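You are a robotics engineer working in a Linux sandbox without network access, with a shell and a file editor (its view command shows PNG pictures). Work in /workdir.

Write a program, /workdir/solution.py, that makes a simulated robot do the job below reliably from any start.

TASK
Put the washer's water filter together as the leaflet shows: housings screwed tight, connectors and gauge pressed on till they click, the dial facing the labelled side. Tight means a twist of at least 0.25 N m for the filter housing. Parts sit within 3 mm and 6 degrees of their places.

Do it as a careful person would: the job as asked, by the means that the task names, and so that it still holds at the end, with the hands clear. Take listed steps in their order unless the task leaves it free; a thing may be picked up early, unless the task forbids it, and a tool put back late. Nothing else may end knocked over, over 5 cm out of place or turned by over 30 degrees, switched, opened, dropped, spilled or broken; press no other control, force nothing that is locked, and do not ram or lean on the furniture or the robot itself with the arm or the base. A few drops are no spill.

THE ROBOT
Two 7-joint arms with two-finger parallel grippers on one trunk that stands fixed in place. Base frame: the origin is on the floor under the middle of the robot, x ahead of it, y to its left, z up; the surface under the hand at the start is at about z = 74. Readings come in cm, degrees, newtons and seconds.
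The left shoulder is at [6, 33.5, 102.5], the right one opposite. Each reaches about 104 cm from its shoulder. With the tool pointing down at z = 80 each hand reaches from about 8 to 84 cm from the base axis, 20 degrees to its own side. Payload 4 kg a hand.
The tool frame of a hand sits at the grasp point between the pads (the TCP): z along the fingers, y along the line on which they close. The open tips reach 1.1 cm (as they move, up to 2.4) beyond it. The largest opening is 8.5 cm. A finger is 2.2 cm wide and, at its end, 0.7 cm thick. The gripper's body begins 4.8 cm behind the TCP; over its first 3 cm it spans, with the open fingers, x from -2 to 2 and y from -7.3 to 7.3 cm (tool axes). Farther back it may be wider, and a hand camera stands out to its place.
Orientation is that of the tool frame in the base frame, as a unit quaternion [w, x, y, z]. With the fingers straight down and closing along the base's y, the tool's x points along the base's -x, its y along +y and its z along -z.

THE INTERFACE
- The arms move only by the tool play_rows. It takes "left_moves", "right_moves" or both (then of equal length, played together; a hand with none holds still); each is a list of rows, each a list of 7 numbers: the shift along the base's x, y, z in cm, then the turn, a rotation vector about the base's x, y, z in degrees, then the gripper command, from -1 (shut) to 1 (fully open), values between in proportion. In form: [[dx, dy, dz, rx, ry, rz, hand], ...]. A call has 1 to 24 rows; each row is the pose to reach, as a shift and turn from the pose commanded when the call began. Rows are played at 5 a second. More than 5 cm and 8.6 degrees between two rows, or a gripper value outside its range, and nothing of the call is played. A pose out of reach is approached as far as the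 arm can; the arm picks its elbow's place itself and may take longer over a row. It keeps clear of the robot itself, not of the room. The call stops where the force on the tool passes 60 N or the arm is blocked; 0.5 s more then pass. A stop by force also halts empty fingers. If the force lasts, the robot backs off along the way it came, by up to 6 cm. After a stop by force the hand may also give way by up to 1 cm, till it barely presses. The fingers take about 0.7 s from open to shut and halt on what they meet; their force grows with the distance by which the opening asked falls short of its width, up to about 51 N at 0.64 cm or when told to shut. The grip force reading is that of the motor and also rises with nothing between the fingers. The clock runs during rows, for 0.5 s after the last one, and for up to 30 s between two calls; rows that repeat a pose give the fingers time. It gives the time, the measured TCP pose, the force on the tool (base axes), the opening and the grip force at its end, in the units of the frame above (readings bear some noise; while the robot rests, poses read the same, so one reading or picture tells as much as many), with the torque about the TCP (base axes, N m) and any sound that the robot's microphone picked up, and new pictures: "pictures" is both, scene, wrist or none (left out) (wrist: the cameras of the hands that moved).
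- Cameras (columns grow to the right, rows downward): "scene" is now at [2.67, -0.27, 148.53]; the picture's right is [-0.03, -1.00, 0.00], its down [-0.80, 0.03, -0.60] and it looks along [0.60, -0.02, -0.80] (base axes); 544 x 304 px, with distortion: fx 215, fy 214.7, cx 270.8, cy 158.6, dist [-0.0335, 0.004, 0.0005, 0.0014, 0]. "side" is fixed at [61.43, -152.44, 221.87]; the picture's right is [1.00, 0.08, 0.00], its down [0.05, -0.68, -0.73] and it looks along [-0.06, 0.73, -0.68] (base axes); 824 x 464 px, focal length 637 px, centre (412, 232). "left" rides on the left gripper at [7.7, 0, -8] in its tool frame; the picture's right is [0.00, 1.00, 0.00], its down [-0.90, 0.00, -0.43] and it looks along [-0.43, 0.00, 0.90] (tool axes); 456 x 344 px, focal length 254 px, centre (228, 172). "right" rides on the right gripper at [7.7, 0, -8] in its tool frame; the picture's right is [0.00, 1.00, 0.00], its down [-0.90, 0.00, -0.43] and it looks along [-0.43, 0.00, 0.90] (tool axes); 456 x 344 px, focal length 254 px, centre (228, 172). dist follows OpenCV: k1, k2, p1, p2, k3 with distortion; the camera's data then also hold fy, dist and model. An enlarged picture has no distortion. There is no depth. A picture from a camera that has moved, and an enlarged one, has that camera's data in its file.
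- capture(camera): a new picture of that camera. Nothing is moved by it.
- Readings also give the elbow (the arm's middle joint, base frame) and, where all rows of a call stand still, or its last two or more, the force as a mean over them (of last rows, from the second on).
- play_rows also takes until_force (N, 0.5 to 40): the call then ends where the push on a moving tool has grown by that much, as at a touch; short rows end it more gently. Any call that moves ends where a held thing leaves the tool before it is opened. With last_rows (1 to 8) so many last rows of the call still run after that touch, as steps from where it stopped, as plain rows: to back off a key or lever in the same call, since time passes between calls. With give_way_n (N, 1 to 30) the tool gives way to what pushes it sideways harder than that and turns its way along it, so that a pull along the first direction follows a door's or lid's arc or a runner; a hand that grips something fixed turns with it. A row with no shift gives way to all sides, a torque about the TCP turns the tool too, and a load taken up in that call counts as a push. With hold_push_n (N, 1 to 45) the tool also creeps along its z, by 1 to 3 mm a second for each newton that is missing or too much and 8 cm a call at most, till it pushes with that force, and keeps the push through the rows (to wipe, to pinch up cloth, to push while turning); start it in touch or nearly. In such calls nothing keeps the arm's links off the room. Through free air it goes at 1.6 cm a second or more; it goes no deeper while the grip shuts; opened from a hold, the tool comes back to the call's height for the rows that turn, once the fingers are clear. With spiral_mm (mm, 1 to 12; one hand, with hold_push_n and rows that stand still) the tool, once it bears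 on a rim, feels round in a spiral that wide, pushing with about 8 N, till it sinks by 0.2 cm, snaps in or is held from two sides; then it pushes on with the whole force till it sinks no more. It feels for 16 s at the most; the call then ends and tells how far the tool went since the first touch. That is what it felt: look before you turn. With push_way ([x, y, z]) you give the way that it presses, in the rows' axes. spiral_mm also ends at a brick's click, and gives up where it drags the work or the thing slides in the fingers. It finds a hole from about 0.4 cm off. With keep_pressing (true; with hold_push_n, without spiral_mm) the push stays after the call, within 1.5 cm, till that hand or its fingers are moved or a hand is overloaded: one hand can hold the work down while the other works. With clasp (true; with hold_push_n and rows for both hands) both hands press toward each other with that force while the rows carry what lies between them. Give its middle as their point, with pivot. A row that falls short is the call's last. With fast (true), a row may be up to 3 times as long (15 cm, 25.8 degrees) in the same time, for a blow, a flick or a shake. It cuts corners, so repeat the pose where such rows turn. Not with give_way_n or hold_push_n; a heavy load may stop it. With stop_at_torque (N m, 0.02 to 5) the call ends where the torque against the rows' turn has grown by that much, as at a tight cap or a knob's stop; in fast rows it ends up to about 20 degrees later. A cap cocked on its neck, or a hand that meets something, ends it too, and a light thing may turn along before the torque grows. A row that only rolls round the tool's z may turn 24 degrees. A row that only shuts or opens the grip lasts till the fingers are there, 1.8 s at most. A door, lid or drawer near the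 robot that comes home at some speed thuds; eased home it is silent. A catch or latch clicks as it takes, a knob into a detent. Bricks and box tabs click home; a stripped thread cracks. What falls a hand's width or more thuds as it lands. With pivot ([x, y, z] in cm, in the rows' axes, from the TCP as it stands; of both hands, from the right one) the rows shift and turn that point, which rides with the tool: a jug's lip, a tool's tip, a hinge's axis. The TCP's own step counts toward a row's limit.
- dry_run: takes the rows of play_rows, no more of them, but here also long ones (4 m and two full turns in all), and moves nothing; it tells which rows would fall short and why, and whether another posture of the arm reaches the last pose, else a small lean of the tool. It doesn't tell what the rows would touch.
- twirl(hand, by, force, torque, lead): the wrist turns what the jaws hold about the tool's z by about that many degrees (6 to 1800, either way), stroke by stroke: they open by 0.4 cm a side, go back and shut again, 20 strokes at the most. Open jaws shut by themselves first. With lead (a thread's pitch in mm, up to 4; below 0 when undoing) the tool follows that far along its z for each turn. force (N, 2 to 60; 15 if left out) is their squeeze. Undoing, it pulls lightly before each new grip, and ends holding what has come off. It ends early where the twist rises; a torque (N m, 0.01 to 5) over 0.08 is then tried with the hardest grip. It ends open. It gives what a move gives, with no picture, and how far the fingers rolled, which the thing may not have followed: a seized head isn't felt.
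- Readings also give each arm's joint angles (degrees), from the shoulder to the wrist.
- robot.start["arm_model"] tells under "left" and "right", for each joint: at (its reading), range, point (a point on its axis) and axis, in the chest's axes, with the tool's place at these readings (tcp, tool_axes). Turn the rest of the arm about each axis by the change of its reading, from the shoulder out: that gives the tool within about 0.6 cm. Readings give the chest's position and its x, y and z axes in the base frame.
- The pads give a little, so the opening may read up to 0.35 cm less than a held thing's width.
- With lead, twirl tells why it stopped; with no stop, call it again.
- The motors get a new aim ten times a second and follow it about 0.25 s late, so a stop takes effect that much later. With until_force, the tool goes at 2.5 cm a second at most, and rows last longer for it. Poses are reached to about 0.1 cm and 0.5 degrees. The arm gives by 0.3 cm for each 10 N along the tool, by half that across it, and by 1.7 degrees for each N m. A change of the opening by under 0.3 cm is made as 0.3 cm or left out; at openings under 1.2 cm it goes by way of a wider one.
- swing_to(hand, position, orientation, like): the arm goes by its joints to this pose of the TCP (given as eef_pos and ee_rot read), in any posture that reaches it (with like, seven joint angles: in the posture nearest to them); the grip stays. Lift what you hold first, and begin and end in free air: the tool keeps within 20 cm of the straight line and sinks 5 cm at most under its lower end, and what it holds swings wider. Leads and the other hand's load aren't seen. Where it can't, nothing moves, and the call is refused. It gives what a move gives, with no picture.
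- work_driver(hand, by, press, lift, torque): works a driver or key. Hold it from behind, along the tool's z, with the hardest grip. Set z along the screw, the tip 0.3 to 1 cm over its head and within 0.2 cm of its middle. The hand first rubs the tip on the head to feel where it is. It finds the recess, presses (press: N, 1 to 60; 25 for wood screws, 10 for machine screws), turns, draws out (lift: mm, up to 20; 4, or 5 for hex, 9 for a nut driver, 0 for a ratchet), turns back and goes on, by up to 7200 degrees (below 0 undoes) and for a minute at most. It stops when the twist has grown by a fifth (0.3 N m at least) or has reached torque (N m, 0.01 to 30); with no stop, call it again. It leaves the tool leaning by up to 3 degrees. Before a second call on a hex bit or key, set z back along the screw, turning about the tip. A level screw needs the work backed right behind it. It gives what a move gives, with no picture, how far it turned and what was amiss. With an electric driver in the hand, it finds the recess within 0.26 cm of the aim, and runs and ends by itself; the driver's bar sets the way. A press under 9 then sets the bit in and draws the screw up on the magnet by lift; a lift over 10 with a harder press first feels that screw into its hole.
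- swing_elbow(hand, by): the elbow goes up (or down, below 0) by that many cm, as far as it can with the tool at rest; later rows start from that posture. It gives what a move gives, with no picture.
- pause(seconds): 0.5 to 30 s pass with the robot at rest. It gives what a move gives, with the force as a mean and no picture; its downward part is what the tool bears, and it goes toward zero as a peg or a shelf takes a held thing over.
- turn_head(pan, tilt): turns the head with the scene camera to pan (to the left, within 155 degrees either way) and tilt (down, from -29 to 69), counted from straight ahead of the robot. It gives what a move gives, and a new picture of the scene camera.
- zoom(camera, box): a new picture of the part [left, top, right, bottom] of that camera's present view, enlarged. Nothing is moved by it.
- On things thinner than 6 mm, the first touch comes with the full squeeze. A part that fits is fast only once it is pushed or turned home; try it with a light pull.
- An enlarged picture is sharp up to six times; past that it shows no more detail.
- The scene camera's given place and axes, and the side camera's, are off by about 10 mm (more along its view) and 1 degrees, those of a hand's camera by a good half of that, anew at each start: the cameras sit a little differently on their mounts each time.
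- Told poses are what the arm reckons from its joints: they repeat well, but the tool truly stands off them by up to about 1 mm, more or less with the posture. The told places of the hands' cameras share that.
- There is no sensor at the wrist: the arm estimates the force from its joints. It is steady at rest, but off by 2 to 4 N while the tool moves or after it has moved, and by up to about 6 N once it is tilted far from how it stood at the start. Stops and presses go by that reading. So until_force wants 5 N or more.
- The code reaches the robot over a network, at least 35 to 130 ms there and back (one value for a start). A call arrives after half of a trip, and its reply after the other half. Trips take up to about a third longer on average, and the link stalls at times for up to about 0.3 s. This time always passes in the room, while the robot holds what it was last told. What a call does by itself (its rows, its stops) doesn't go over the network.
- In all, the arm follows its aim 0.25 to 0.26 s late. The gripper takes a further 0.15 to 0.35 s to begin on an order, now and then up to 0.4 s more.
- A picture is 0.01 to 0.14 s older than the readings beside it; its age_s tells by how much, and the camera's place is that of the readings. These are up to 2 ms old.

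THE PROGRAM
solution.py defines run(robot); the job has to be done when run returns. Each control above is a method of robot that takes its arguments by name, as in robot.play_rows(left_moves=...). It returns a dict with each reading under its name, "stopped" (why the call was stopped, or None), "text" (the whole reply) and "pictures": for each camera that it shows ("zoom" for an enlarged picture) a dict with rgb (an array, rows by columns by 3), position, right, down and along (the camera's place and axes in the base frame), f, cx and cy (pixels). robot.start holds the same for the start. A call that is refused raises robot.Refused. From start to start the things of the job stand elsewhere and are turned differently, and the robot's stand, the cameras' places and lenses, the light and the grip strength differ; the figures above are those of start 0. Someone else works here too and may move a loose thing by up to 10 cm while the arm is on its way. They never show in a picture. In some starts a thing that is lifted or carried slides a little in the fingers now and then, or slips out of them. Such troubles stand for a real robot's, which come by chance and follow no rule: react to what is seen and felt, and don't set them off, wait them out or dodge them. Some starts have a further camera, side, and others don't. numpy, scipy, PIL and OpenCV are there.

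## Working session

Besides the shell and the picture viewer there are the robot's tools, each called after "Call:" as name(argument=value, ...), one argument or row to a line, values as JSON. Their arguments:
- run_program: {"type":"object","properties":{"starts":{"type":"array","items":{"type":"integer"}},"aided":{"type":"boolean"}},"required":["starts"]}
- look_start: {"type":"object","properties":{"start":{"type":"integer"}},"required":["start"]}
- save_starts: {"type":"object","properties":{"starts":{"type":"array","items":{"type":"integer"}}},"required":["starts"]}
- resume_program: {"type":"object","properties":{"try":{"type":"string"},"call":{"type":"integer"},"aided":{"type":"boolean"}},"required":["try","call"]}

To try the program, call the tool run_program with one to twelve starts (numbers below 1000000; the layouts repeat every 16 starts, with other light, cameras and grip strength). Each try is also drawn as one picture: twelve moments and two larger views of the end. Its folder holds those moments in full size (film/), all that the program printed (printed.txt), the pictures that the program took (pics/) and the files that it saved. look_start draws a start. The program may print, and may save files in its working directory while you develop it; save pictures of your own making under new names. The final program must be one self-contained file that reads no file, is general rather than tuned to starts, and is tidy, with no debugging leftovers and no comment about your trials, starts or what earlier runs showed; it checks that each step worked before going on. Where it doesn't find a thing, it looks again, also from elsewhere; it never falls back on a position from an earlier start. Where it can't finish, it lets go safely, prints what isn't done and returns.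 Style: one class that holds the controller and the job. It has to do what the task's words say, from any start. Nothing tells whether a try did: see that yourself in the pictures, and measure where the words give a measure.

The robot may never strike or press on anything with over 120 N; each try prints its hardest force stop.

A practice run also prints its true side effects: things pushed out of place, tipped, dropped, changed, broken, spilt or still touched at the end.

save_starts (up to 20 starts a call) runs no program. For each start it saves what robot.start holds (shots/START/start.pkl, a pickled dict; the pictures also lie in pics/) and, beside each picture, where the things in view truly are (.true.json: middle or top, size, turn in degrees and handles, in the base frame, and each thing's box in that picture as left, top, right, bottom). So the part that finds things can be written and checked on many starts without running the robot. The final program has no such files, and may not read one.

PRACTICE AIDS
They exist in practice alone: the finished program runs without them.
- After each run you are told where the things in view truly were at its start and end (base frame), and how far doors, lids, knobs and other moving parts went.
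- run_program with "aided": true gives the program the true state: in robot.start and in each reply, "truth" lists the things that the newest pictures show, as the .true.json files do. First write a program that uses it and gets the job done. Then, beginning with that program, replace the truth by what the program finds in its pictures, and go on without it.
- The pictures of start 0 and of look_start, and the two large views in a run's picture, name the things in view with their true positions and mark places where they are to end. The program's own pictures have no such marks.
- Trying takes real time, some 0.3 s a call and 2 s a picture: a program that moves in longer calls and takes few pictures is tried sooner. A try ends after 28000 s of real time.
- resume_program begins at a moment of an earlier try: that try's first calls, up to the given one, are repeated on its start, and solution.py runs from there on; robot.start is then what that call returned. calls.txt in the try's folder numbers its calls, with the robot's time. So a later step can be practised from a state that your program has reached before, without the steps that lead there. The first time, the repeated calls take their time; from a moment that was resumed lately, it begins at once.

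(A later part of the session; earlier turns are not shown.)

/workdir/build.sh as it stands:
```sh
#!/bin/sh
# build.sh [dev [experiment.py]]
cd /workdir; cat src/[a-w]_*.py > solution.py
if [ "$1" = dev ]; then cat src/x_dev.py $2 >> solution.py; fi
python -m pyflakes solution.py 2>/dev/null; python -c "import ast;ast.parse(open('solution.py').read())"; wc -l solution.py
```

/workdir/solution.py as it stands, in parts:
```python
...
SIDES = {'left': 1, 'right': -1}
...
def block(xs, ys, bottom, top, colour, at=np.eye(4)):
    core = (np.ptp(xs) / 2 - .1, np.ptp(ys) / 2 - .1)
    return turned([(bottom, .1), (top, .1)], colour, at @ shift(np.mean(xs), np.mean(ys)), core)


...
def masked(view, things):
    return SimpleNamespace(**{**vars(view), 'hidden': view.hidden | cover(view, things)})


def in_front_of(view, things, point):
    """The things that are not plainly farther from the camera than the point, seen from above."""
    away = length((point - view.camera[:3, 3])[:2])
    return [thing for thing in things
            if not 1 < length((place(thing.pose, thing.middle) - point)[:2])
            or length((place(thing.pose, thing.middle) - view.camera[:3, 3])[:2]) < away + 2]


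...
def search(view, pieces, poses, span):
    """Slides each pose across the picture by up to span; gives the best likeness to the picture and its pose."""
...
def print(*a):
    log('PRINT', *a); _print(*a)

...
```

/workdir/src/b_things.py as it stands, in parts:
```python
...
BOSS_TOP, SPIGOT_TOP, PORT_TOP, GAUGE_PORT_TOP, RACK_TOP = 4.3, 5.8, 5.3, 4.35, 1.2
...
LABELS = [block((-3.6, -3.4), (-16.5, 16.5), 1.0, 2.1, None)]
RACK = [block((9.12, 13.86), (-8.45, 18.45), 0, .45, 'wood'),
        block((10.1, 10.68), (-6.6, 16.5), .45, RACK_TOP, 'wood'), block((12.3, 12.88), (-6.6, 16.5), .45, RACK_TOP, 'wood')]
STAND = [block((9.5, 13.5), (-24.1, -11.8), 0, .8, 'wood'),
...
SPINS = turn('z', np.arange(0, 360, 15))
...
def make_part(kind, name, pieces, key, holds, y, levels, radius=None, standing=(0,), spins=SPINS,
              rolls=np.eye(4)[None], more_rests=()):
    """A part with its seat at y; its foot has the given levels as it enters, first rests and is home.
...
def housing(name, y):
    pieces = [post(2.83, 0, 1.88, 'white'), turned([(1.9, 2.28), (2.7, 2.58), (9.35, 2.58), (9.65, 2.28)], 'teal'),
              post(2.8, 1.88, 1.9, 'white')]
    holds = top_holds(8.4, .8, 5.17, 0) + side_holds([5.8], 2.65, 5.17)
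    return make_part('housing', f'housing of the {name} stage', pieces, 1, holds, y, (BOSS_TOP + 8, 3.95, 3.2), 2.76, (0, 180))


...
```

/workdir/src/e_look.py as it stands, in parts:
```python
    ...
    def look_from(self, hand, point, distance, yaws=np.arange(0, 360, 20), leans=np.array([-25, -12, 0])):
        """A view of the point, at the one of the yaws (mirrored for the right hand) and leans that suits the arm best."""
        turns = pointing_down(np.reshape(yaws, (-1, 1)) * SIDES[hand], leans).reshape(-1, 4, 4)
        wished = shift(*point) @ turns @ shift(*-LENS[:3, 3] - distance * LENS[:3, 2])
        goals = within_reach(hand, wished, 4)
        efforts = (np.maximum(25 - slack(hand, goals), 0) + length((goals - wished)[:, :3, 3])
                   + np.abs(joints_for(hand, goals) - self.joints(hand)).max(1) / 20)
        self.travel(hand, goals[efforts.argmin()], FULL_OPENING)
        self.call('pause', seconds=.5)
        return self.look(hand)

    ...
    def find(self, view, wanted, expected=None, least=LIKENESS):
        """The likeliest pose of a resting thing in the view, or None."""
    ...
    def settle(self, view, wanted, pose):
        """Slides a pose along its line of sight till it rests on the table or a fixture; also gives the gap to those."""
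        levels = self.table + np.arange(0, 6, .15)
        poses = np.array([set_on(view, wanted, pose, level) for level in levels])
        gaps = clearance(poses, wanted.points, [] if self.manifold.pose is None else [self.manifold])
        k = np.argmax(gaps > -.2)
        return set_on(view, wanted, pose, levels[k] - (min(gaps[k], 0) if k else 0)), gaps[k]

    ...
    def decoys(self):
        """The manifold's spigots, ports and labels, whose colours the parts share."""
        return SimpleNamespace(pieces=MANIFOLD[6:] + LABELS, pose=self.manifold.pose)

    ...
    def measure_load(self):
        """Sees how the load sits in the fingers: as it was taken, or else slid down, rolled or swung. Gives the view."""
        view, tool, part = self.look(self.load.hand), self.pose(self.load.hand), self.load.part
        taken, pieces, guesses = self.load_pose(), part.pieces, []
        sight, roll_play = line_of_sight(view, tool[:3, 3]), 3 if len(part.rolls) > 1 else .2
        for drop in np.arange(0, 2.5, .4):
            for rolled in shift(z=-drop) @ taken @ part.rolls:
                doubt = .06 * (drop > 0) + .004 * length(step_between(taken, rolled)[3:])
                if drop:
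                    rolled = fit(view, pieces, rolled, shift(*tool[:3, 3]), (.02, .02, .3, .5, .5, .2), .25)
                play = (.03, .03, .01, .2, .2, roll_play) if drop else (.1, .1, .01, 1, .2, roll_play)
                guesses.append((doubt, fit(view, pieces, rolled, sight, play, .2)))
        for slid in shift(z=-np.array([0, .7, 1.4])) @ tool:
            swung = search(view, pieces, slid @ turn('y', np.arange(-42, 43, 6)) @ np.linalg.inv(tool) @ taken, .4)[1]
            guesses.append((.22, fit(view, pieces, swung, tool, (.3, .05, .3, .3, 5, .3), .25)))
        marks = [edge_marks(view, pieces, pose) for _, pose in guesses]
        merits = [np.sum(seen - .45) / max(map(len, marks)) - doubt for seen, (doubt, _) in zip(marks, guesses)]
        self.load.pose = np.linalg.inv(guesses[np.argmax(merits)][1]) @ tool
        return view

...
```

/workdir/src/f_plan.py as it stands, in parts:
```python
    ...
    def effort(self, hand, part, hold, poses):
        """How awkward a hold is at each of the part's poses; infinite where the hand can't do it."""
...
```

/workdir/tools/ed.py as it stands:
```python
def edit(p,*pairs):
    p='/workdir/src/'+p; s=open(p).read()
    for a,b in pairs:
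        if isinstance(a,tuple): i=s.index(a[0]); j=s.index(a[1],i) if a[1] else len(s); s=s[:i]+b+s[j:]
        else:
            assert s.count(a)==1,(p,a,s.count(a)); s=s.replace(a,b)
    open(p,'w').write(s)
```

```bash
cd /workdir && cat src/f_plan.py src/g_job.py
```

```text
    # ---------------------------------------------------------------------------- planning

    def effort(self, hand, part, hold, poses):
        """How awkward a hold is at each of the part's poses; infinite where the hand can't do it."""
        tools, things = poses @ hold.pose, self.known(part)
        spheres = np.vstack([hand_spheres(hold.width + 2 * GAP), hand_spheres(hold.width)])
        efforts = np.full(tools.shape[:-2], np.inf)
        able = lowest(tools, spheres) > self.table + .02
        tools = tools[able]
        way = np.stack([tools, tools @ shift(z=-2), tools @ shift(z=-5), shift(z=3) @ tools, standoff(hand, tools)])
        spare = slack(hand, way[[0, 2, 3, 4]]).min(0)
        room = np.where(spare > 0, 1.0, 0.0)
        for station in way:
            room[room > .02] = np.minimum(room[room > .02], clearance(station[room > .02], spheres, things))
        across = np.maximum(-25 - wrist_offset(hand, tools)[:, 1] * SIDES[hand], 0)
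        awkward = (np.maximum(25 - spare, 0) ** 2 / 40 + 14 * (1 - room) ** 2 + (180 - tilt(tools)) / 15
                   + across / 5 + 4 * (clearance(tools, SIGHT_LINE, things) < 0))
        efforts[able] = np.where(room > .02, awkward, np.inf)
        return efforts

    def efforts(self, part, poses, spins):
        """The effort of the best spin, for each pose, hand and hold."""
        table = [[self.effort(hand, part, hold, poses[:, None] @ spins).min(1) for hold in part.holds] for hand in SIDES]
        return np.moveaxis(table, 2, 0) + [hold.cost for hold in part.holds]

    def best_spin(self, hand, part, hold, poses):
        """The one of the part's poses that suits the hold and the arm's present posture best."""
        way = np.abs(joints_for(hand, poses @ hold.pose) - self.joints(hand)).max(1)
        efforts = self.effort(hand, part, hold, poses) + way / 60
        if np.isinf(efforts.min()):
            raise RuntimeError(f'the {hand} hand has no room with the {part.name}')
        return poses[efforts.argmin()]

    def free_places(self, part):
        """Places on the bare table, those near the part's seat first."""
        x, y = np.meshgrid(np.arange(40, 66, 5), np.arange(-42, 43, 7))
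        places = shift(x.ravel(), y.ravel(), self.table)
        ball = np.array([[0, 0, 1, part.half_sides.max() + 1]])
        places = places[clearance(places, ball, self.known(part)) > 2]
        return places[np.argsort(length(places[:, :3, 3] - self.seat(part)[:3, 3]))]

    def seat_for_planning(self, part):
        return self.seat(part) @ shift(z=part.entry - part.seat[2, 3] if part.kind == 'ring' else 0)

    def plan(self, part, only_aside=False):
        """The hand and hold for the part's next move, and where to set it down if it can't go straight to its seat.

        Gives None if no hand can take it.
        """
        here = self.efforts(part, part.pose[None], part.spins)[0]
        if np.isinf(here.min()):
            return None
        seat = self.seat_for_planning(part)
        onward = self.efforts(part, seat[None], SPINS)
        onward[:, :, [not hold.final for hold in part.holds]] = np.inf
        goals, places = [None], self.free_places(part)
        stages = [(places[:12], SPINS)] * part.stands + [((places[:8:2, None] @ part.lying).reshape(-1, 4, 4), part.spins)]
        for count, (poses, spins) in enumerate(stages, 1):
            if (here + onward)[int(only_aside):].min(initial=np.inf) < count * (REGRASP + 8) + 4 or not len(poses):
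                break
            there = self.efforts(part, poses, spins)
            detour = length(poses[:, :3, 3] - part.pose[:3, 3]) + length(poses[:, :3, 3] - seat[:3, 3])
            near_edge = np.maximum(WORK_AREA[0, 0] + 28 - poses[:, 0, 3], 0)
            rest = (there + onward.min(0)).min(axis=(1, 2)) + REGRASP + detour / 25 + near_edge / 4
            onward, goals = np.concatenate([onward, there + rest[:, None, None]]), goals + list(poses)
        totals = here + onward
        if only_aside:
            totals[0] = np.inf
        if np.isinf(totals.min()):
            return None
        goal, hand, hold = np.unravel_index(totals.argmin(), totals.shape)
        return list(SIDES)[hand], part.holds[hold], goals[goal]

    def ways_out(self, part):
        """The straight shifts that bring a part into the open without its meeting anything, shortest first."""
        others, ways = self.known(part), []
        snug = min(clearance(part.pose, part.points[::3], others), 0) - .35
        for direction in (self.manifold.pose @ SPINS[::2])[:, :3, 0]:
            steps = np.arange(1, 37)[:, None] * direction
            poses = shift(*steps.T) @ part.pose
            gaps = clearance(poses, part.points[::3], others)
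            free = np.logical_and.accumulate((gaps > snug) & in_work_area(place(poses, part.middle)))
            open_ = free & (gaps > 2.5) & (length(steps) > 2.5)
            if open_.any():
                ways.append((0, steps[open_.argmax()]))
            elif free.sum() > 3:
                ways.append((40, steps[np.where(free, gaps + length(steps) / 50, -9).argmax()]))
        return [way for _, way in sorted(ways, key=lambda way: way[0] + length(way[1]))]

    def push_along(self, part, spots, way):
        """The hand, first pose and shift of the longest push by the shut fingers along the way from any of the spots."""
        tips = make_hold(0, 0, 0, 0)
        turns = (leanings((14, 28, 45), 12)[:, None] @ SPINS[::2]).reshape(-1, 4, 4)
        starts = (shift(*spots.T)[:, None] @ shift(z=.02 * tilt(turns)) @ turns).reshape(-1, 4, 4)
        efforts, push = np.array([self.effort(hand, None, tips, starts) for hand in SIDES]), (None, None, np.zeros(3))
        for step in np.linspace(0, way, 2 + int(length(way) / 2))[1:]:
            for hand, worst in zip(SIDES, efforts):
                able = np.isfinite(worst)
                worst[able] = np.maximum(worst[able], self.effort(hand, part, tips, shift(*step) @ starts[able]))
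            if np.isfinite(efforts.min()):
                hand, k = np.unravel_index(efforts.argmin(), efforts.shape)
                push = list(SIDES)[hand], starts[k] @ tips.pose, step
        return push

    def plan_push(self, part):
        """A push that takes the part out of a tight spot, or else as far as may be."""
        middle = place(part.pose, part.middle)
        points, pushes = apply(part.pose, part.points) - middle, []
        heights = UP * (points[:, 2].min() * np.array([[1], [.3]]) + .6)
        for way in self.ways_out(part):
            ahead, aside = unit(way), np.cross(unit(way), UP)
            behind = middle + ahead * ((points @ ahead).min() - 1.9)
            for off in (0, .7 * (points @ aside).max() + .6, .7 * (points @ aside).min() - .6):
                pushes.append(self.push_along(part, behind + off * aside + heights, way + ahead))
                if length(pushes[-1][2]) > length(way):
                    return pushes[-1]
        if not any(length(push[2]) > 3 for push in pushes):
            raise RuntimeError(f'no hand can get at the {part.name}')
        return max(pushes, key=lambda push: length(push[2]))

    # ---------------------------------------------------------------------------- handling

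    def hand_for(self, part):
        """The hand on the side of the part's seat."""
        return 'left' if self.seat(part)[1, 3] > 0 else 'right'

    def stand_off(self, hand, part, hold, poses):
        """Brings the open hand over the handiest grasp that the part's poses offer; gives that grasp."""
        grasp = self.best_spin(hand, part, hold, poses) @ hold.pose
        self.travel(hand, standoff(hand, grasp), hold.width + 2 * GAP)
        return grasp

    def take(self, hand, part, hold, poses):
        """Goes down to a grasp of the part and shuts the fingers on it."""
        grasp = self.stand_off(hand, part, hold, poses)
        if part.kind == 'ring':     # its wall is held only if the tips stand on what it lies on
            self.feel(hand, grasp @ shift(z=-1))
            left = self.feel(hand, grasp @ shift(z=.22), .2)
        else:
            self.move(hand, grasp @ shift(z=-5.5))
            left = self.feel(hand, grasp)
        if left > .45:
            raise RuntimeError(f'the {hand} hand met something on its way to the {part.name}')
        if abs(self.grip(hand, 0) - hold.width) > .4:
            raise RuntimeError(f'the {hand} hand missed the {part.name}')
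        in_part = hold.pose @ np.linalg.inv(grasp) @ self.pose(hand)
        self.load, part.pose = SimpleNamespace(hand=hand, part=part, hold=hold, pose=in_part), None

    def pick(self, hand, part, hold):
        """Takes the part after a close look at it; gives False if it was not where it had been."""
        self.stand_off(hand, part, hold, part.pose @ part.spins)
        before = place(part.pose, part.middle)
        self.locate(hand, part)
        if (part.pose is None or length(place(part.pose, part.middle) - before) > 1.5
                or np.isinf(self.effort(hand, part, hold, part.pose @ part.spins).min())):
            return False
        part.misses.append(part.pose)
        self.take(hand, part, hold, part.pose @ part.spins)
        part.misses.clear()
        self.clicked = False
        self.move(hand, shift(z=2.5) @ self.pose(hand))
        return True

    def push_clear(self, part):
        """Pushes a part that can't be gripped where it lies toward a place where it can."""
        hand, start, way = self.plan_push(part)
        self.travel(hand, standoff(hand, start), 0)
        if self.feel(hand, start) < .8:
            self.feel(hand, shift(*way) @ start, 1)
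            part.pose = shift(*(self.pose(hand) - start)[:3, 3]) @ part.pose
            self.move(hand, shift(*-.7 * unit(way)) @ self.pose(hand))
        self.draw_back(hand)
        self.locate(hand, part)

    def ease_ring(self, part):
        """Squeezes a ring that hangs askew on its boss, which makes its raised side slip over the edge."""
        hand, hold = self.hand_for(part), make_hold(1.2, 0, .5, 5.5)
        downhill = np.degrees(np.arctan2(part.pose[1, 2], part.pose[0, 2]))
        poses = shift(*self.seat(part)[:3, 3]) @ turn('z', downhill) @ FACINGS
        self.feel(hand, self.stand_off(hand, part, hold, poses))
        self.grip(hand, hold.width - .6)
        self.open_hand(hand)
        self.draw_back(hand)
        self.fasten(part)

    def open_hand(self, hand):
        narrow = self.load is not None and self.load.part.kind == 'ring'
        if self.load:
            self.load.part.pose, self.load = self.load_pose(), None
        self.grip(hand, self.state[f'{hand}_width'] + (.55 if narrow else 2 * GAP))

    def draw_back(self, hand):
        self.move(hand, self.pose(hand) @ shift(z=-4), standoff(hand, self.pose(hand)))

    def let_go(self):
        hand = self.load.hand
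        self.open_hand(hand)
        self.draw_back(hand)

    def put_down(self, poses):
        """Sets the load on the table in the handiest of the poses."""
        hand, part, hold = self.load.hand, self.load.part, self.load.hold
        for _ in range(6):
            if np.isinf(self.effort(hand, part, hold, poses).min()):    # the fingers stand out below the part
                poses = shift(z=.5) @ poses
        goal = self.best_spin(hand, part, hold, poses)
        self.travel(hand, shift(z=2.5) @ goal @ self.load.pose)
        self.measure_load()
        self.move(hand, shift(z=1) @ goal @ self.load.pose)
        self.feel(hand, shift(z=-.15) @ goal @ self.load.pose, .25)
        self.let_go()

    def put_in(self):
        """Lowers the load into its seat till it rests there."""
        hand, part = self.load.hand, self.load.part
        planned = self.seat_for_planning(part)
        spin = np.linalg.inv(planned) @ self.best_spin(hand, part, self.load.hold, planned @ SPINS)
        above, rest = (shift(z=height - part.seat[2, 3]) for height in (part.entry + 1, part.rest))
        self.travel(hand, shift(z=.5) @ above @ self.seat(part) @ spin @ self.load.pose)
        for _ in range(2):
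            tool = self.seat_seen(self.measure_load(), part) @ spin @ self.load.pose
            self.move(hand, above @ tool)
            if self.lower(hand, part, rest @ tool):
                return
            self.move(hand, shift(z=.5) @ above @ tool)
        raise RuntimeError(f'the {part.name} does not go in')

    def lower(self, hand, part, goal):
        """Lowers the load by feel, trying a little to each side if it lands on a rim; tells whether it went in."""
        if part.kind == 'ring':
            return self.feel(hand, goal) < 1.5
        for ahead, aside in HOPS:
            target = shift(*ahead * np.cross(goal[:3, 1], UP) + aside * goal[:3, 1] - .15 * UP) @ goal
            self.move(hand, shift(z=(self.pose(hand) - target)[2, 3]) @ target)
            if part.kind == 'housing':
                self.feel(hand, shift(z=1.2) @ target)
            if self.feel(hand, target, .25) < min(part.entry - part.rest - .4, 1.4):
                return True
            self.move(hand, shift(z=.5) @ self.pose(hand))
        return False

    # --------------------------------------------------------------------------- fastening

    def screw_on(self, hand, part):
        """Screws the housing down till it stands up to the twist twice running."""
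        self.open_hand(hand)
        foot = place(self.manifold.pose, (0, part.seat[1, 3], part.rest))
        self.move(hand, shift(*foot) @ turn('z', heading(self.pose(hand))) @ part.holds[0].pose)
        for angle, torque in [(1200, TIGHT)] + [(200, TIGHT)] * 3 + [(200, .6 * TIGHT)] * 2:
            reply = self.call('twirl', hand=hand, by=angle, force=25, torque=torque, lead=PITCH)
            if reply['stopped'] and 'twist' not in reply['stopped']:
                raise RuntimeError(reply['stopped'])
            if reply['stopped'] and reply['fingers rolled'] < 20:
                return
        raise RuntimeError(f'the {part.name} does not get tight')

    def press_on(self, hand, part):
        """Presses the held connector till it clicks."""
        for manner in ({'spiral_mm': 4}, {'give_way_n': 3}, {'give_way_n': 1.5}):
            if not self.clicked:
                self.push_down(hand, **manner)
        if not self.clicked:
            raise RuntimeError(f'the {part.name} does not click')
        self.open_hand(hand)

    def turn_gauge(self, gauge, yaw):
        """Turns the gauge from the given yaw to none, lifted a little so that it can't latch askew."""
        hand, hold = self.hand_for(gauge), make_hold(5.3, 0, 1.2, 1.98, at=turn('z', 90))
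        ends = shift(*gauge.pose[:3, 3]) @ turn('z', heading(self.manifold.pose) + np.array([[yaw], [0]])) @ FACINGS
        start, end = ends[:, self.effort(hand, gauge, hold, ends).sum(0).argmin()]
        self.take(hand, gauge, hold, start[None])
        angle = (self.joints(hand)[6] - joints_for(hand, end @ hold.pose)[6]) * SIDES[hand]
        self.move(hand, *shift(z=.3) @ start @ turn('z', np.linspace(0, angle, 9)[:-1]) @ hold.pose,
                  shift(z=.3) @ end @ hold.pose)
        self.feel(hand, end @ hold.pose)
        self.let_go()

    def press_gauge(self, gauge):
        """Presses on the gauge's top with the shut fingers."""
        hand, hold = self.hand_for(gauge), make_hold(gauge.height, 0, 0, 0, at=turn('z', 90))
        top = self.best_spin(hand, gauge, hold, self.seat(gauge) @ FACINGS) @ hold.pose
        self.travel(hand, top @ shift(z=-3), 0)
        self.feel(hand, top, .4)
        self.play(hand, np.zeros((10, 6)), hold_push_n=PRESS)
        self.draw_back(hand)

    def set_gauge(self, gauge):
        """Turns the gauge in its port till the dial faces the labelled side, then presses it till it clicks."""
        for looks in range(7):
            view = self.look_at_seat(gauge)
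            gauge.pose = self.inspect(view, gauge)
            if gauge.pose is None:
                raise RuntimeError('the gauge is not in its port')
            yaw = (heading(gauge.pose) - heading(self.manifold.pose) + 90) % 180 - 90
            if abs(yaw) < 45 and dial_marks(view, gauge.pose) < .04:
                yaw += 180
            if abs(yaw) > 7 or not (looks or self.clicked):
                self.turn_gauge(gauge, yaw)
            elif not self.clicked:
                self.press_gauge(gauge)
            else:
                return view
        raise RuntimeError('the gauge is not on as it should be')

    def fasten(self, part):
        """Fastens the part that has been put in its seat, and checks that it is home."""
        if part.kind in ('housing', 'connector') and not self.load:
            self.take(self.hand_for(part), part, part.holds[0], part.pose @ SPINS)
        hand = self.load.hand if self.load else None
        if part.kind == 'housing':
            self.screw_on(hand, part)
        elif part.kind == 'connector':
            self.press_on(hand, part)
        elif hand:
            self.open_hand(hand)
        if hand:
            self.draw_back(hand)
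        if part.kind == 'gauge':
            view = self.set_gauge(part)
        else:
            view = self.look(hand) if hand else self.look_at_seat(part)
        if not (self.is_home(view, part) or self.is_home(self.look_at_seat(part), part)):
            raise RuntimeError(f'the {part.name} does not sit right')
        part.pose, part.seated = self.seat(part), True

    def is_home(self, view, part):
        pose = self.inspect(view, part)
        return pose is not None and length((pose - self.seat(part))[:3, 3]) < .3

    # ---------------------------------------------------------------------------- the steps

    def advance(self, part, only_aside):
        """One move of a part toward its seat, and what fastens it there."""
        if part.pose is None:
            self.search_for(part)
        plan = None if misses_at(part, part.pose) % 3 == 2 else self.plan(part, only_aside)
        if plan is None:
            part.misses.append(part.pose)
            on_boss = part.kind == 'ring' and length((part.pose - self.seat(part))[:2, 3]) < 1.8
            return self.ease_ring(part) if on_boss else self.push_clear(part)
        hand, hold, goal = plan
        if not self.pick(hand, part, hold):
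            return
        if goal is None:
            self.put_in()
            self.fasten(part)
        else:
            self.put_down(goal @ (SPINS if tilt(goal) < 45 else part.spins))

    def free_hands(self):
        """Sets down what is held, unless it is in its seat, and draws back a hand that is low over the table."""
        if self.load:
            hand, part = self.load.hand, self.load.part
            if length((self.load_pose() - self.seat(part))[:3, 3]) > 1.7:
                self.move(hand, shift(z=2.5) @ self.pose(hand))
                rests = np.array([np.eye(4)] * part.stands + list(part.lying))
                self.put_down((self.free_places(part)[:6, None, None] @ rests[:, None] @ part.spins).reshape(-1, 4, 4))
        for hand in SIDES:
            if self.pose(hand)[2, 3] < self.table + 16:
                self.open_hand(hand)
                self.draw_back(hand)

    def take_up_again(self, part):
        """After a mishap, fastens the part if it is in its seat; else it has to be looked for."""
        self.free_hands()
        part.pose = None
        part.pose = self.inspect(self.look_at_seat(part), part)
        if part.pose is not None and (part.kind in ('housing', 'connector', 'gauge')
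                                      or (part.pose - self.seat(part))[2, 3] < .3):
            self.fasten(part)

    def hemmed_in(self, part):
        """Tells whether a late part lies where the housings will leave no room for a hand."""
        if part.pose is None or part.kind in ('ring', 'cartridge', 'housing'):
            return False
        x, y, _ = place(np.linalg.inv(self.manifold.pose) @ part.pose, part.middle)
        return min(np.hypot(x, y - boss) for boss, _ in BOSSES.values()) < 8.5

    def work_on(self, part, only_aside=False):
        """Fits a part, or only moves it out of a tight spot, looking again after each mishap."""
        mishap = False
        for _ in range(20):
            try:
                if mishap:
                    self.take_up_again(part)
                else:
                    self.advance(part, only_aside)
                mishap = False
            except MISHAPS as trouble:
                print(f'Looking again, as {trouble}.')
                mishap = True
            if part.seated or only_aside and not mishap and part.pose is not None and not self.hemmed_in(part):
                return
            if part.vain_searches > 2:
                break
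        if not only_aside:
            raise RuntimeError(f'the {part.name} could not be fitted')

    def prepare(self):
        """Surveys the table, with the head turned another way each time that it fails."""
        for self.gaze in GAZES:
            try:
                return self.survey()
            except MISHAPS as trouble:
                print(f'Looking again, as {trouble}.')
        raise RuntimeError('the table could not be surveyed')

    def withdraw(self):
        for _ in range(3):
            try:
                self.free_hands()
                for hand in SIDES:
                    self.park(hand)
                return
            except MISHAPS as trouble:
                print(f'The hands are not clear yet, as {trouble}.')

    def run(self):
        try:
            self.prepare()
            for part in filter(self.hemmed_in, self.parts):
                self.work_on(part, only_aside=True)
            for part in self.parts:
                self.work_on(part)
        except RuntimeError as trouble:
            print(f'Stopped, as {trouble}.')
        self.withdraw()
        missing = [part.name for part in self.parts if not part.seated]
        print(f'Not fitted: {", ".join(missing)}.' if missing else 'The filter is put together.')


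def run(robot):
    FilterAssembler(robot).run()
```

```bash
cd /workdir && cat src/x_dev.py; awk 'length>120 {print FILENAME":"FNR": "length}' src/[a-w]_*.py; ls; cat tools/ed.py
```

```text
# ---- development harness (logging only)
import pickle, time, traceback
np.set_printoptions(precision=2, suppress=True, linewidth=200)
_log = open('log.txt', 'w')
def log(*a):
    _log.write(' '.join(str(x) for x in a) + '\n'); _log.flush()
_print = print
def print(*a):
    log('PRINT', *a); _print(*a)

class Dev(FilterAssembler):
    recs = []; ncall = 0; truth = None; pic = None; tag = ''
    def t(self): return f"[{self.ncall} t={self.state['time_s']:.0f}]"
    def call(self, control, **k):
        t = self.state['time_s']; self.ncall += 1
        try: r = super().call(control, **k)
        except RuntimeError as e:
            log(self.t(), '   CALLFAIL', control, e, (self.state.get('stopped') or '')[:40], 'at', self.state['left_eef_pos' if 'left_moves' in k or k.get('hand') == 'left' else 'right_eef_pos']); raise
        if r.get('truth'): self.truth = r['truth']
        if control == 'capture': self.pic = r['pictures'][k['camera']]
        if control == 'twirl': log(self.t(), '   twirl', k['by'], r['fingers rolled'], r['strokes'], r['stopped'])
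        if control == 'swing_to': log(self.t(), '   SWING', round(r['time_s'] - t, 1))
        extra = [l for l in r['text'].split('\n') if any(w in l for w in ('reach', 'heard', 'went since', 'short'))]
        if control != 'twirl' and (r.get('stopped') or extra):
            h = k.get('hand') or ('left' if 'left_moves' in k else 'right')
            log(self.t(), '   STOP', (r.get('stopped') or '').split('; the comm')[0].replace('the force on the tool changed by as much as was asked', 'touch')[11:130], extra, 'z', r[h + '_eef_pos'][2], 'F', r[h + '_force'], 'T', r[h + '_wrist_torque'], {a: b for a, b in k.items() if a in ('hold_push_n', 'position')})
        return r
    def miss(self, part, pose):
        if pose is None: return 'NONE'
        c = place(pose, part.middle); word = {'ring': 'ring', 'housing': 'housing'}.get(part.kind, part.name)
        ts = [t for t in self.truth or [] if word in t['name']]
        txt = f'at {c} tilt {tilt(pose):.0f}'
        if ts:
            t = min(ts, key=lambda t: length(c - t['centre'])); txt += f" err {c - t['centre']} true tilt {t.get('tilt')}"
        return txt
    def look(self, hand):
        v = super().look(hand); tag, self.tag = self.tag, 'other'
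        self.recs.append(dict(tag=tag, call=self.ncall, hand=hand, pic=self.pic, tool=self.pose(hand), width=self.state[hand + '_width'], err=self.mount_error[hand],
                              poses=[t.pose for t in (self.manifold, self.leaflet, *self.parts)], truth=self.truth,
                              load=self.load and (self.parts.index(self.load.part) if False else [p is self.load.part for p in self.parts].index(True), self.load.pose)))
        return v
    def calibrate_hand(self, hand):
        self.tag = 'cal'; M = super().calibrate_hand(hand); log(self.t(), 'cal', hand, step_between(np.eye(4), M), step_between(np.eye(4), self.mount_error[hand])); return M
    def take_stock(self, *v):
        super().take_stock(*v); log(self.t(), 'stock: leaflet', None if self.leaflet.pose is None else self.leaflet.pose[:3, 3], 'missing', [p.name for p in self.parts if p.pose is None], 'at', ' '.join('%s(%.0f,%.0f)' % (p.kind[:3], *place(p.pose, p.middle)[:2]) for p in self.parts if p.pose is not None and not p.seated))
    def plan(self, part, *a):
        t0 = time.time(); plan = super().plan(part, *a)
        if plan is None: log(self.t(), 'NOPLAN', part.name, self.miss(part, part.pose)); return None
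        hand, hold, goal = plan
        log(self.t(), 'PLAN', part.name, self.miss(part, part.pose)[:40], hand, 'hold', [h is hold for h in part.holds].index(True), 'w', hold.width, 'seat' if goal is None else f'{goal[:3, 3]} tilt {tilt(goal):.0f}', f'{time.time() - t0:.1f}s'); return hand, hold, goal
    def plan_push(self, part):
        t0 = time.time(); hand, a, b = super().plan_push(part)
        log(self.t(), 'PUSH', part.name, self.miss(part, part.pose), hand, a[:3, 3], b, f'lean {180 - tilt(a):.0f} {time.time() - t0:.1f}s'); return hand, a, b
    def locate(self, hand, part):
        self.tag = 'locate ' + part.name; super().locate(hand, part); log(self.t(), ' locate', self.miss(part, part.pose))
    def stand_off(self, *a):
        self.grasp = super().stand_off(*a); return self.grasp
    def look_from(self, hand, point, distance, *a):
        if not a: log(self.t(), ' LOOK from above', hand, np.array(point)); self.tag = 'above ' + self.working.name
        return super().look_from(hand, point, distance, *a)
    def take(self, hand, part, hold, poses):
        try: super().take(hand, part, hold, poses)
        finally: log(self.t(), ' take w', self.state[hand + '_width'], 'gf', self.state[hand + '_gripper_force'], 'off', step_between(self.grasp, self.pose(hand)), 'F', self.state[hand + '_force'])
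    def measure_load(self):
        self.tag = 'load ' + self.load.part.name; before = self.load_pose(); v = super().measure_load(); now = self.load_pose(); p = self.load.part
        log(self.t(), ' load change', step_between(before, now), self.miss(p, now)[-45:], 'agree', round(agreement(v, p.pieces, now), 2), 'w', self.state[self.load.hand + '_width']); return v
    def seat_seen(self, view, part):
        s = super().seat_seen(view, part); log(self.t(), ' seat', s[:3, 3], (s - self.manifold.pose @ part.seat)[:2, 3]); return s
    def feel(self, hand, goal, *a):
        left = super().feel(hand, goal, *a)
        if left > .25: log(self.t(), ' feel left', round(left, 2))
        return left
    def inspect(self, view, part):
        self.recs[-1]['tag'] = 'inspect ' + part.name; P = super().inspect(view, part)
        log(self.t(), ' inspect', None if P is None else ((P - self.manifold.pose @ part.seat)[:3, 3], round(agreement(view, part.pieces, P), 2)), self.miss(part, P), *(['yaw', round(heading(P), 1), 'dial', dial_marks(view, P)] if part.kind == 'gauge' and P is not None else [])); return P
    def work_on(self, part, only_aside=False):
        self.troubles = 0; self.working = part; super().work_on(part, only_aside)
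    def take_up_again(self, part):
        self.troubles += 1
        if self.troubles > 7: raise KeyError('too many troubles')
        super().take_up_again(part)
def run(robot):
    d = Dev(robot)
    try: d.run()
    except Exception: log(traceback.format_exc()); _print('CRASH')
    log(d.t(), 'end')
    pickle.dump(d.recs, open('recs.pkl', 'wb'))
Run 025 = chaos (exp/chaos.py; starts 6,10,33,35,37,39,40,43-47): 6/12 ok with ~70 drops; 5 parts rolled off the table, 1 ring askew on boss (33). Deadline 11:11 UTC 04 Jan
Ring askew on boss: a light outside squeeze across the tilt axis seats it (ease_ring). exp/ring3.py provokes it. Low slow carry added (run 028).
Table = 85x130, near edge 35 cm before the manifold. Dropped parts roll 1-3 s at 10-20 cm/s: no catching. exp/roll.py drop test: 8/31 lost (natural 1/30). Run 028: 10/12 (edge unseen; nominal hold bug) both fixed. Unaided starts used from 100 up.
src/b_things.py:23: 125
src/b_things.py:118: 127
src/e_look.py:14: 122
src/e_look.py:66: 121
src/e_look.py:180: 123
src/e_look.py:189: 121
src/f_plan.py:24: 121
src/f_plan.py:58: 123
src/f_plan.py:92: 121
bak
build.sh
exp
pics
runs
shots
solution.py
src
start0
tools
view
def edit(p,*pairs):
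    p='/workdir/src/'+p; s=open(p).read()
    for a,b in pairs:
        if isinstance(a,tuple): i=s.index(a[0]); j=s.index(a[1],i) if a[1] else len(s); s=s[:i]+b+s[j:]
        else:
            assert s.count(a)==1,(p,a,s.count(a)); s=s.replace(a,b)
    open(p,'w').write(s)
```

```bash
cd /workdir && python - <<'EOF'
exec(open('tools/ed.py').read())
edit('b_things.py',
("""RACK = [block((9.12, 13.86), (-8.45, 18.45), 0, .45, 'wood'),
        block((10.1, 10.68), (-6.6, 16.5), .45, RACK_TOP, 'wood'), block((12.3, 12.88), (-6.6, 16.5), .45, RACK_TOP, 'wood')]""",
"""RACK = [block((9.12, 13.86), (-8.45, 18.45), 0, .45, 'wood'),
        *(block(rail, (-6.6, 16.5), .45, RACK_TOP, 'wood') for rail in ((10.1, 10.68), (12.3, 12.88)))]"""),
("""    return make_part('housing', f'housing of the {name} stage', pieces, 1, holds, y, (BOSS_TOP + 8, 3.95, 3.2), 2.76, (0, 180))""",
"""    levels = BOSS_TOP + 8, 3.95, 3.2
    return make_part('housing', f'housing of the {name} stage', pieces, 1, holds, y, levels, 2.76, (0, 180))"""))
edit('e_look.py',
('"""A view of the point, at the one of the yaws (mirrored for the right hand) and leans that suits the arm best."""',
 '"""A view of the point, at the yaw (mirrored for the right hand) and lean that suit the arm best."""'),
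('"""Slides a pose along its line of sight till it rests on the table or a fixture; also gives the gap to those."""',
 '"""Slides a pose along its line of sight till it rests on something; also gives its gap to the fixtures."""'),
("""            part.pose = None
            part.pose = self.find(masked(view, [self.decoys(), *in_front_of(view, others, middle)]), part, expected, least)""",
"""            view, part.pose = masked(view, [self.decoys(), *in_front_of(view, others, middle)]), None
            part.pose = self.find(view, part, expected, least)"""),
('"""Sees how the load sits in the fingers: as it was taken, or else slid down, rolled or swung. Gives the view."""',
 '"""Sees how the load sits in the fingers: as it was taken, or slid down, rolled or swung. Gives the view."""'))
edit('f_plan.py',
("""        table = [[self.effort(hand, part, hold, poses[:, None] @ spins).min(1) for hold in part.holds] for hand in SIDES]
""","""        spun = poses[:, None] @ spins
        table = [[self.effort(hand, part, hold, spun).min(1) for hold in part.holds] for hand in SIDES]
"""),
("""        stages = [(places[:12], SPINS)] * part.stands + [((places[:8:2, None] @ part.lying).reshape(-1, 4, 4), part.spins)]
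""","""        lying = (places[:8:2, None] @ part.lying).reshape(-1, 4, 4)
        stages = [(places[:12], SPINS)] * part.stands + [(lying, part.spins)]
"""),
('"""The hand, first pose and shift of the longest push by the shut fingers along the way from any of the spots."""',
 '"""The hand, first pose and shift of the longest push with shut fingers along the way from any spot."""'))
EOF
./build.sh; awk 'length>120' solution.py
python - <<'EOF'
import re,ast,collections
s=open('/workdir/solution.py').read()
t=ast.parse(s)
names=set()
for n in ast.walk(t):
    if isinstance(n,ast.FunctionDef): names.add(n.name)
for n in t.body:
    if isinstance(n,ast.Assign):
        for m in ast.walk(n.targets[0]):
            if isinstance(m,ast.Name): names.add(m.id)
for n in sorted(names):
    c=len(re.findall(r'\b'+n+r'\b',s))
    if c<2: print('unused',n)
print([l for l in s.split('\n') if re.search(r'trial|start \d|run \d|debug|TODO',l)])
EOF
grep -n "extent" solution.py; ls runs | tail -15
```

```text
1640 solution.py
unused __init__
[]
657:def extent(pieces):
686:    middle, radius = extent(pieces)
029_start1
029_start3
029_start5
030_start100
030_start102
030_start104
030_start105
030_start106
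030_start107
030_start108
030_start109
030_start111
030_start96
030_start97
030_start98
```

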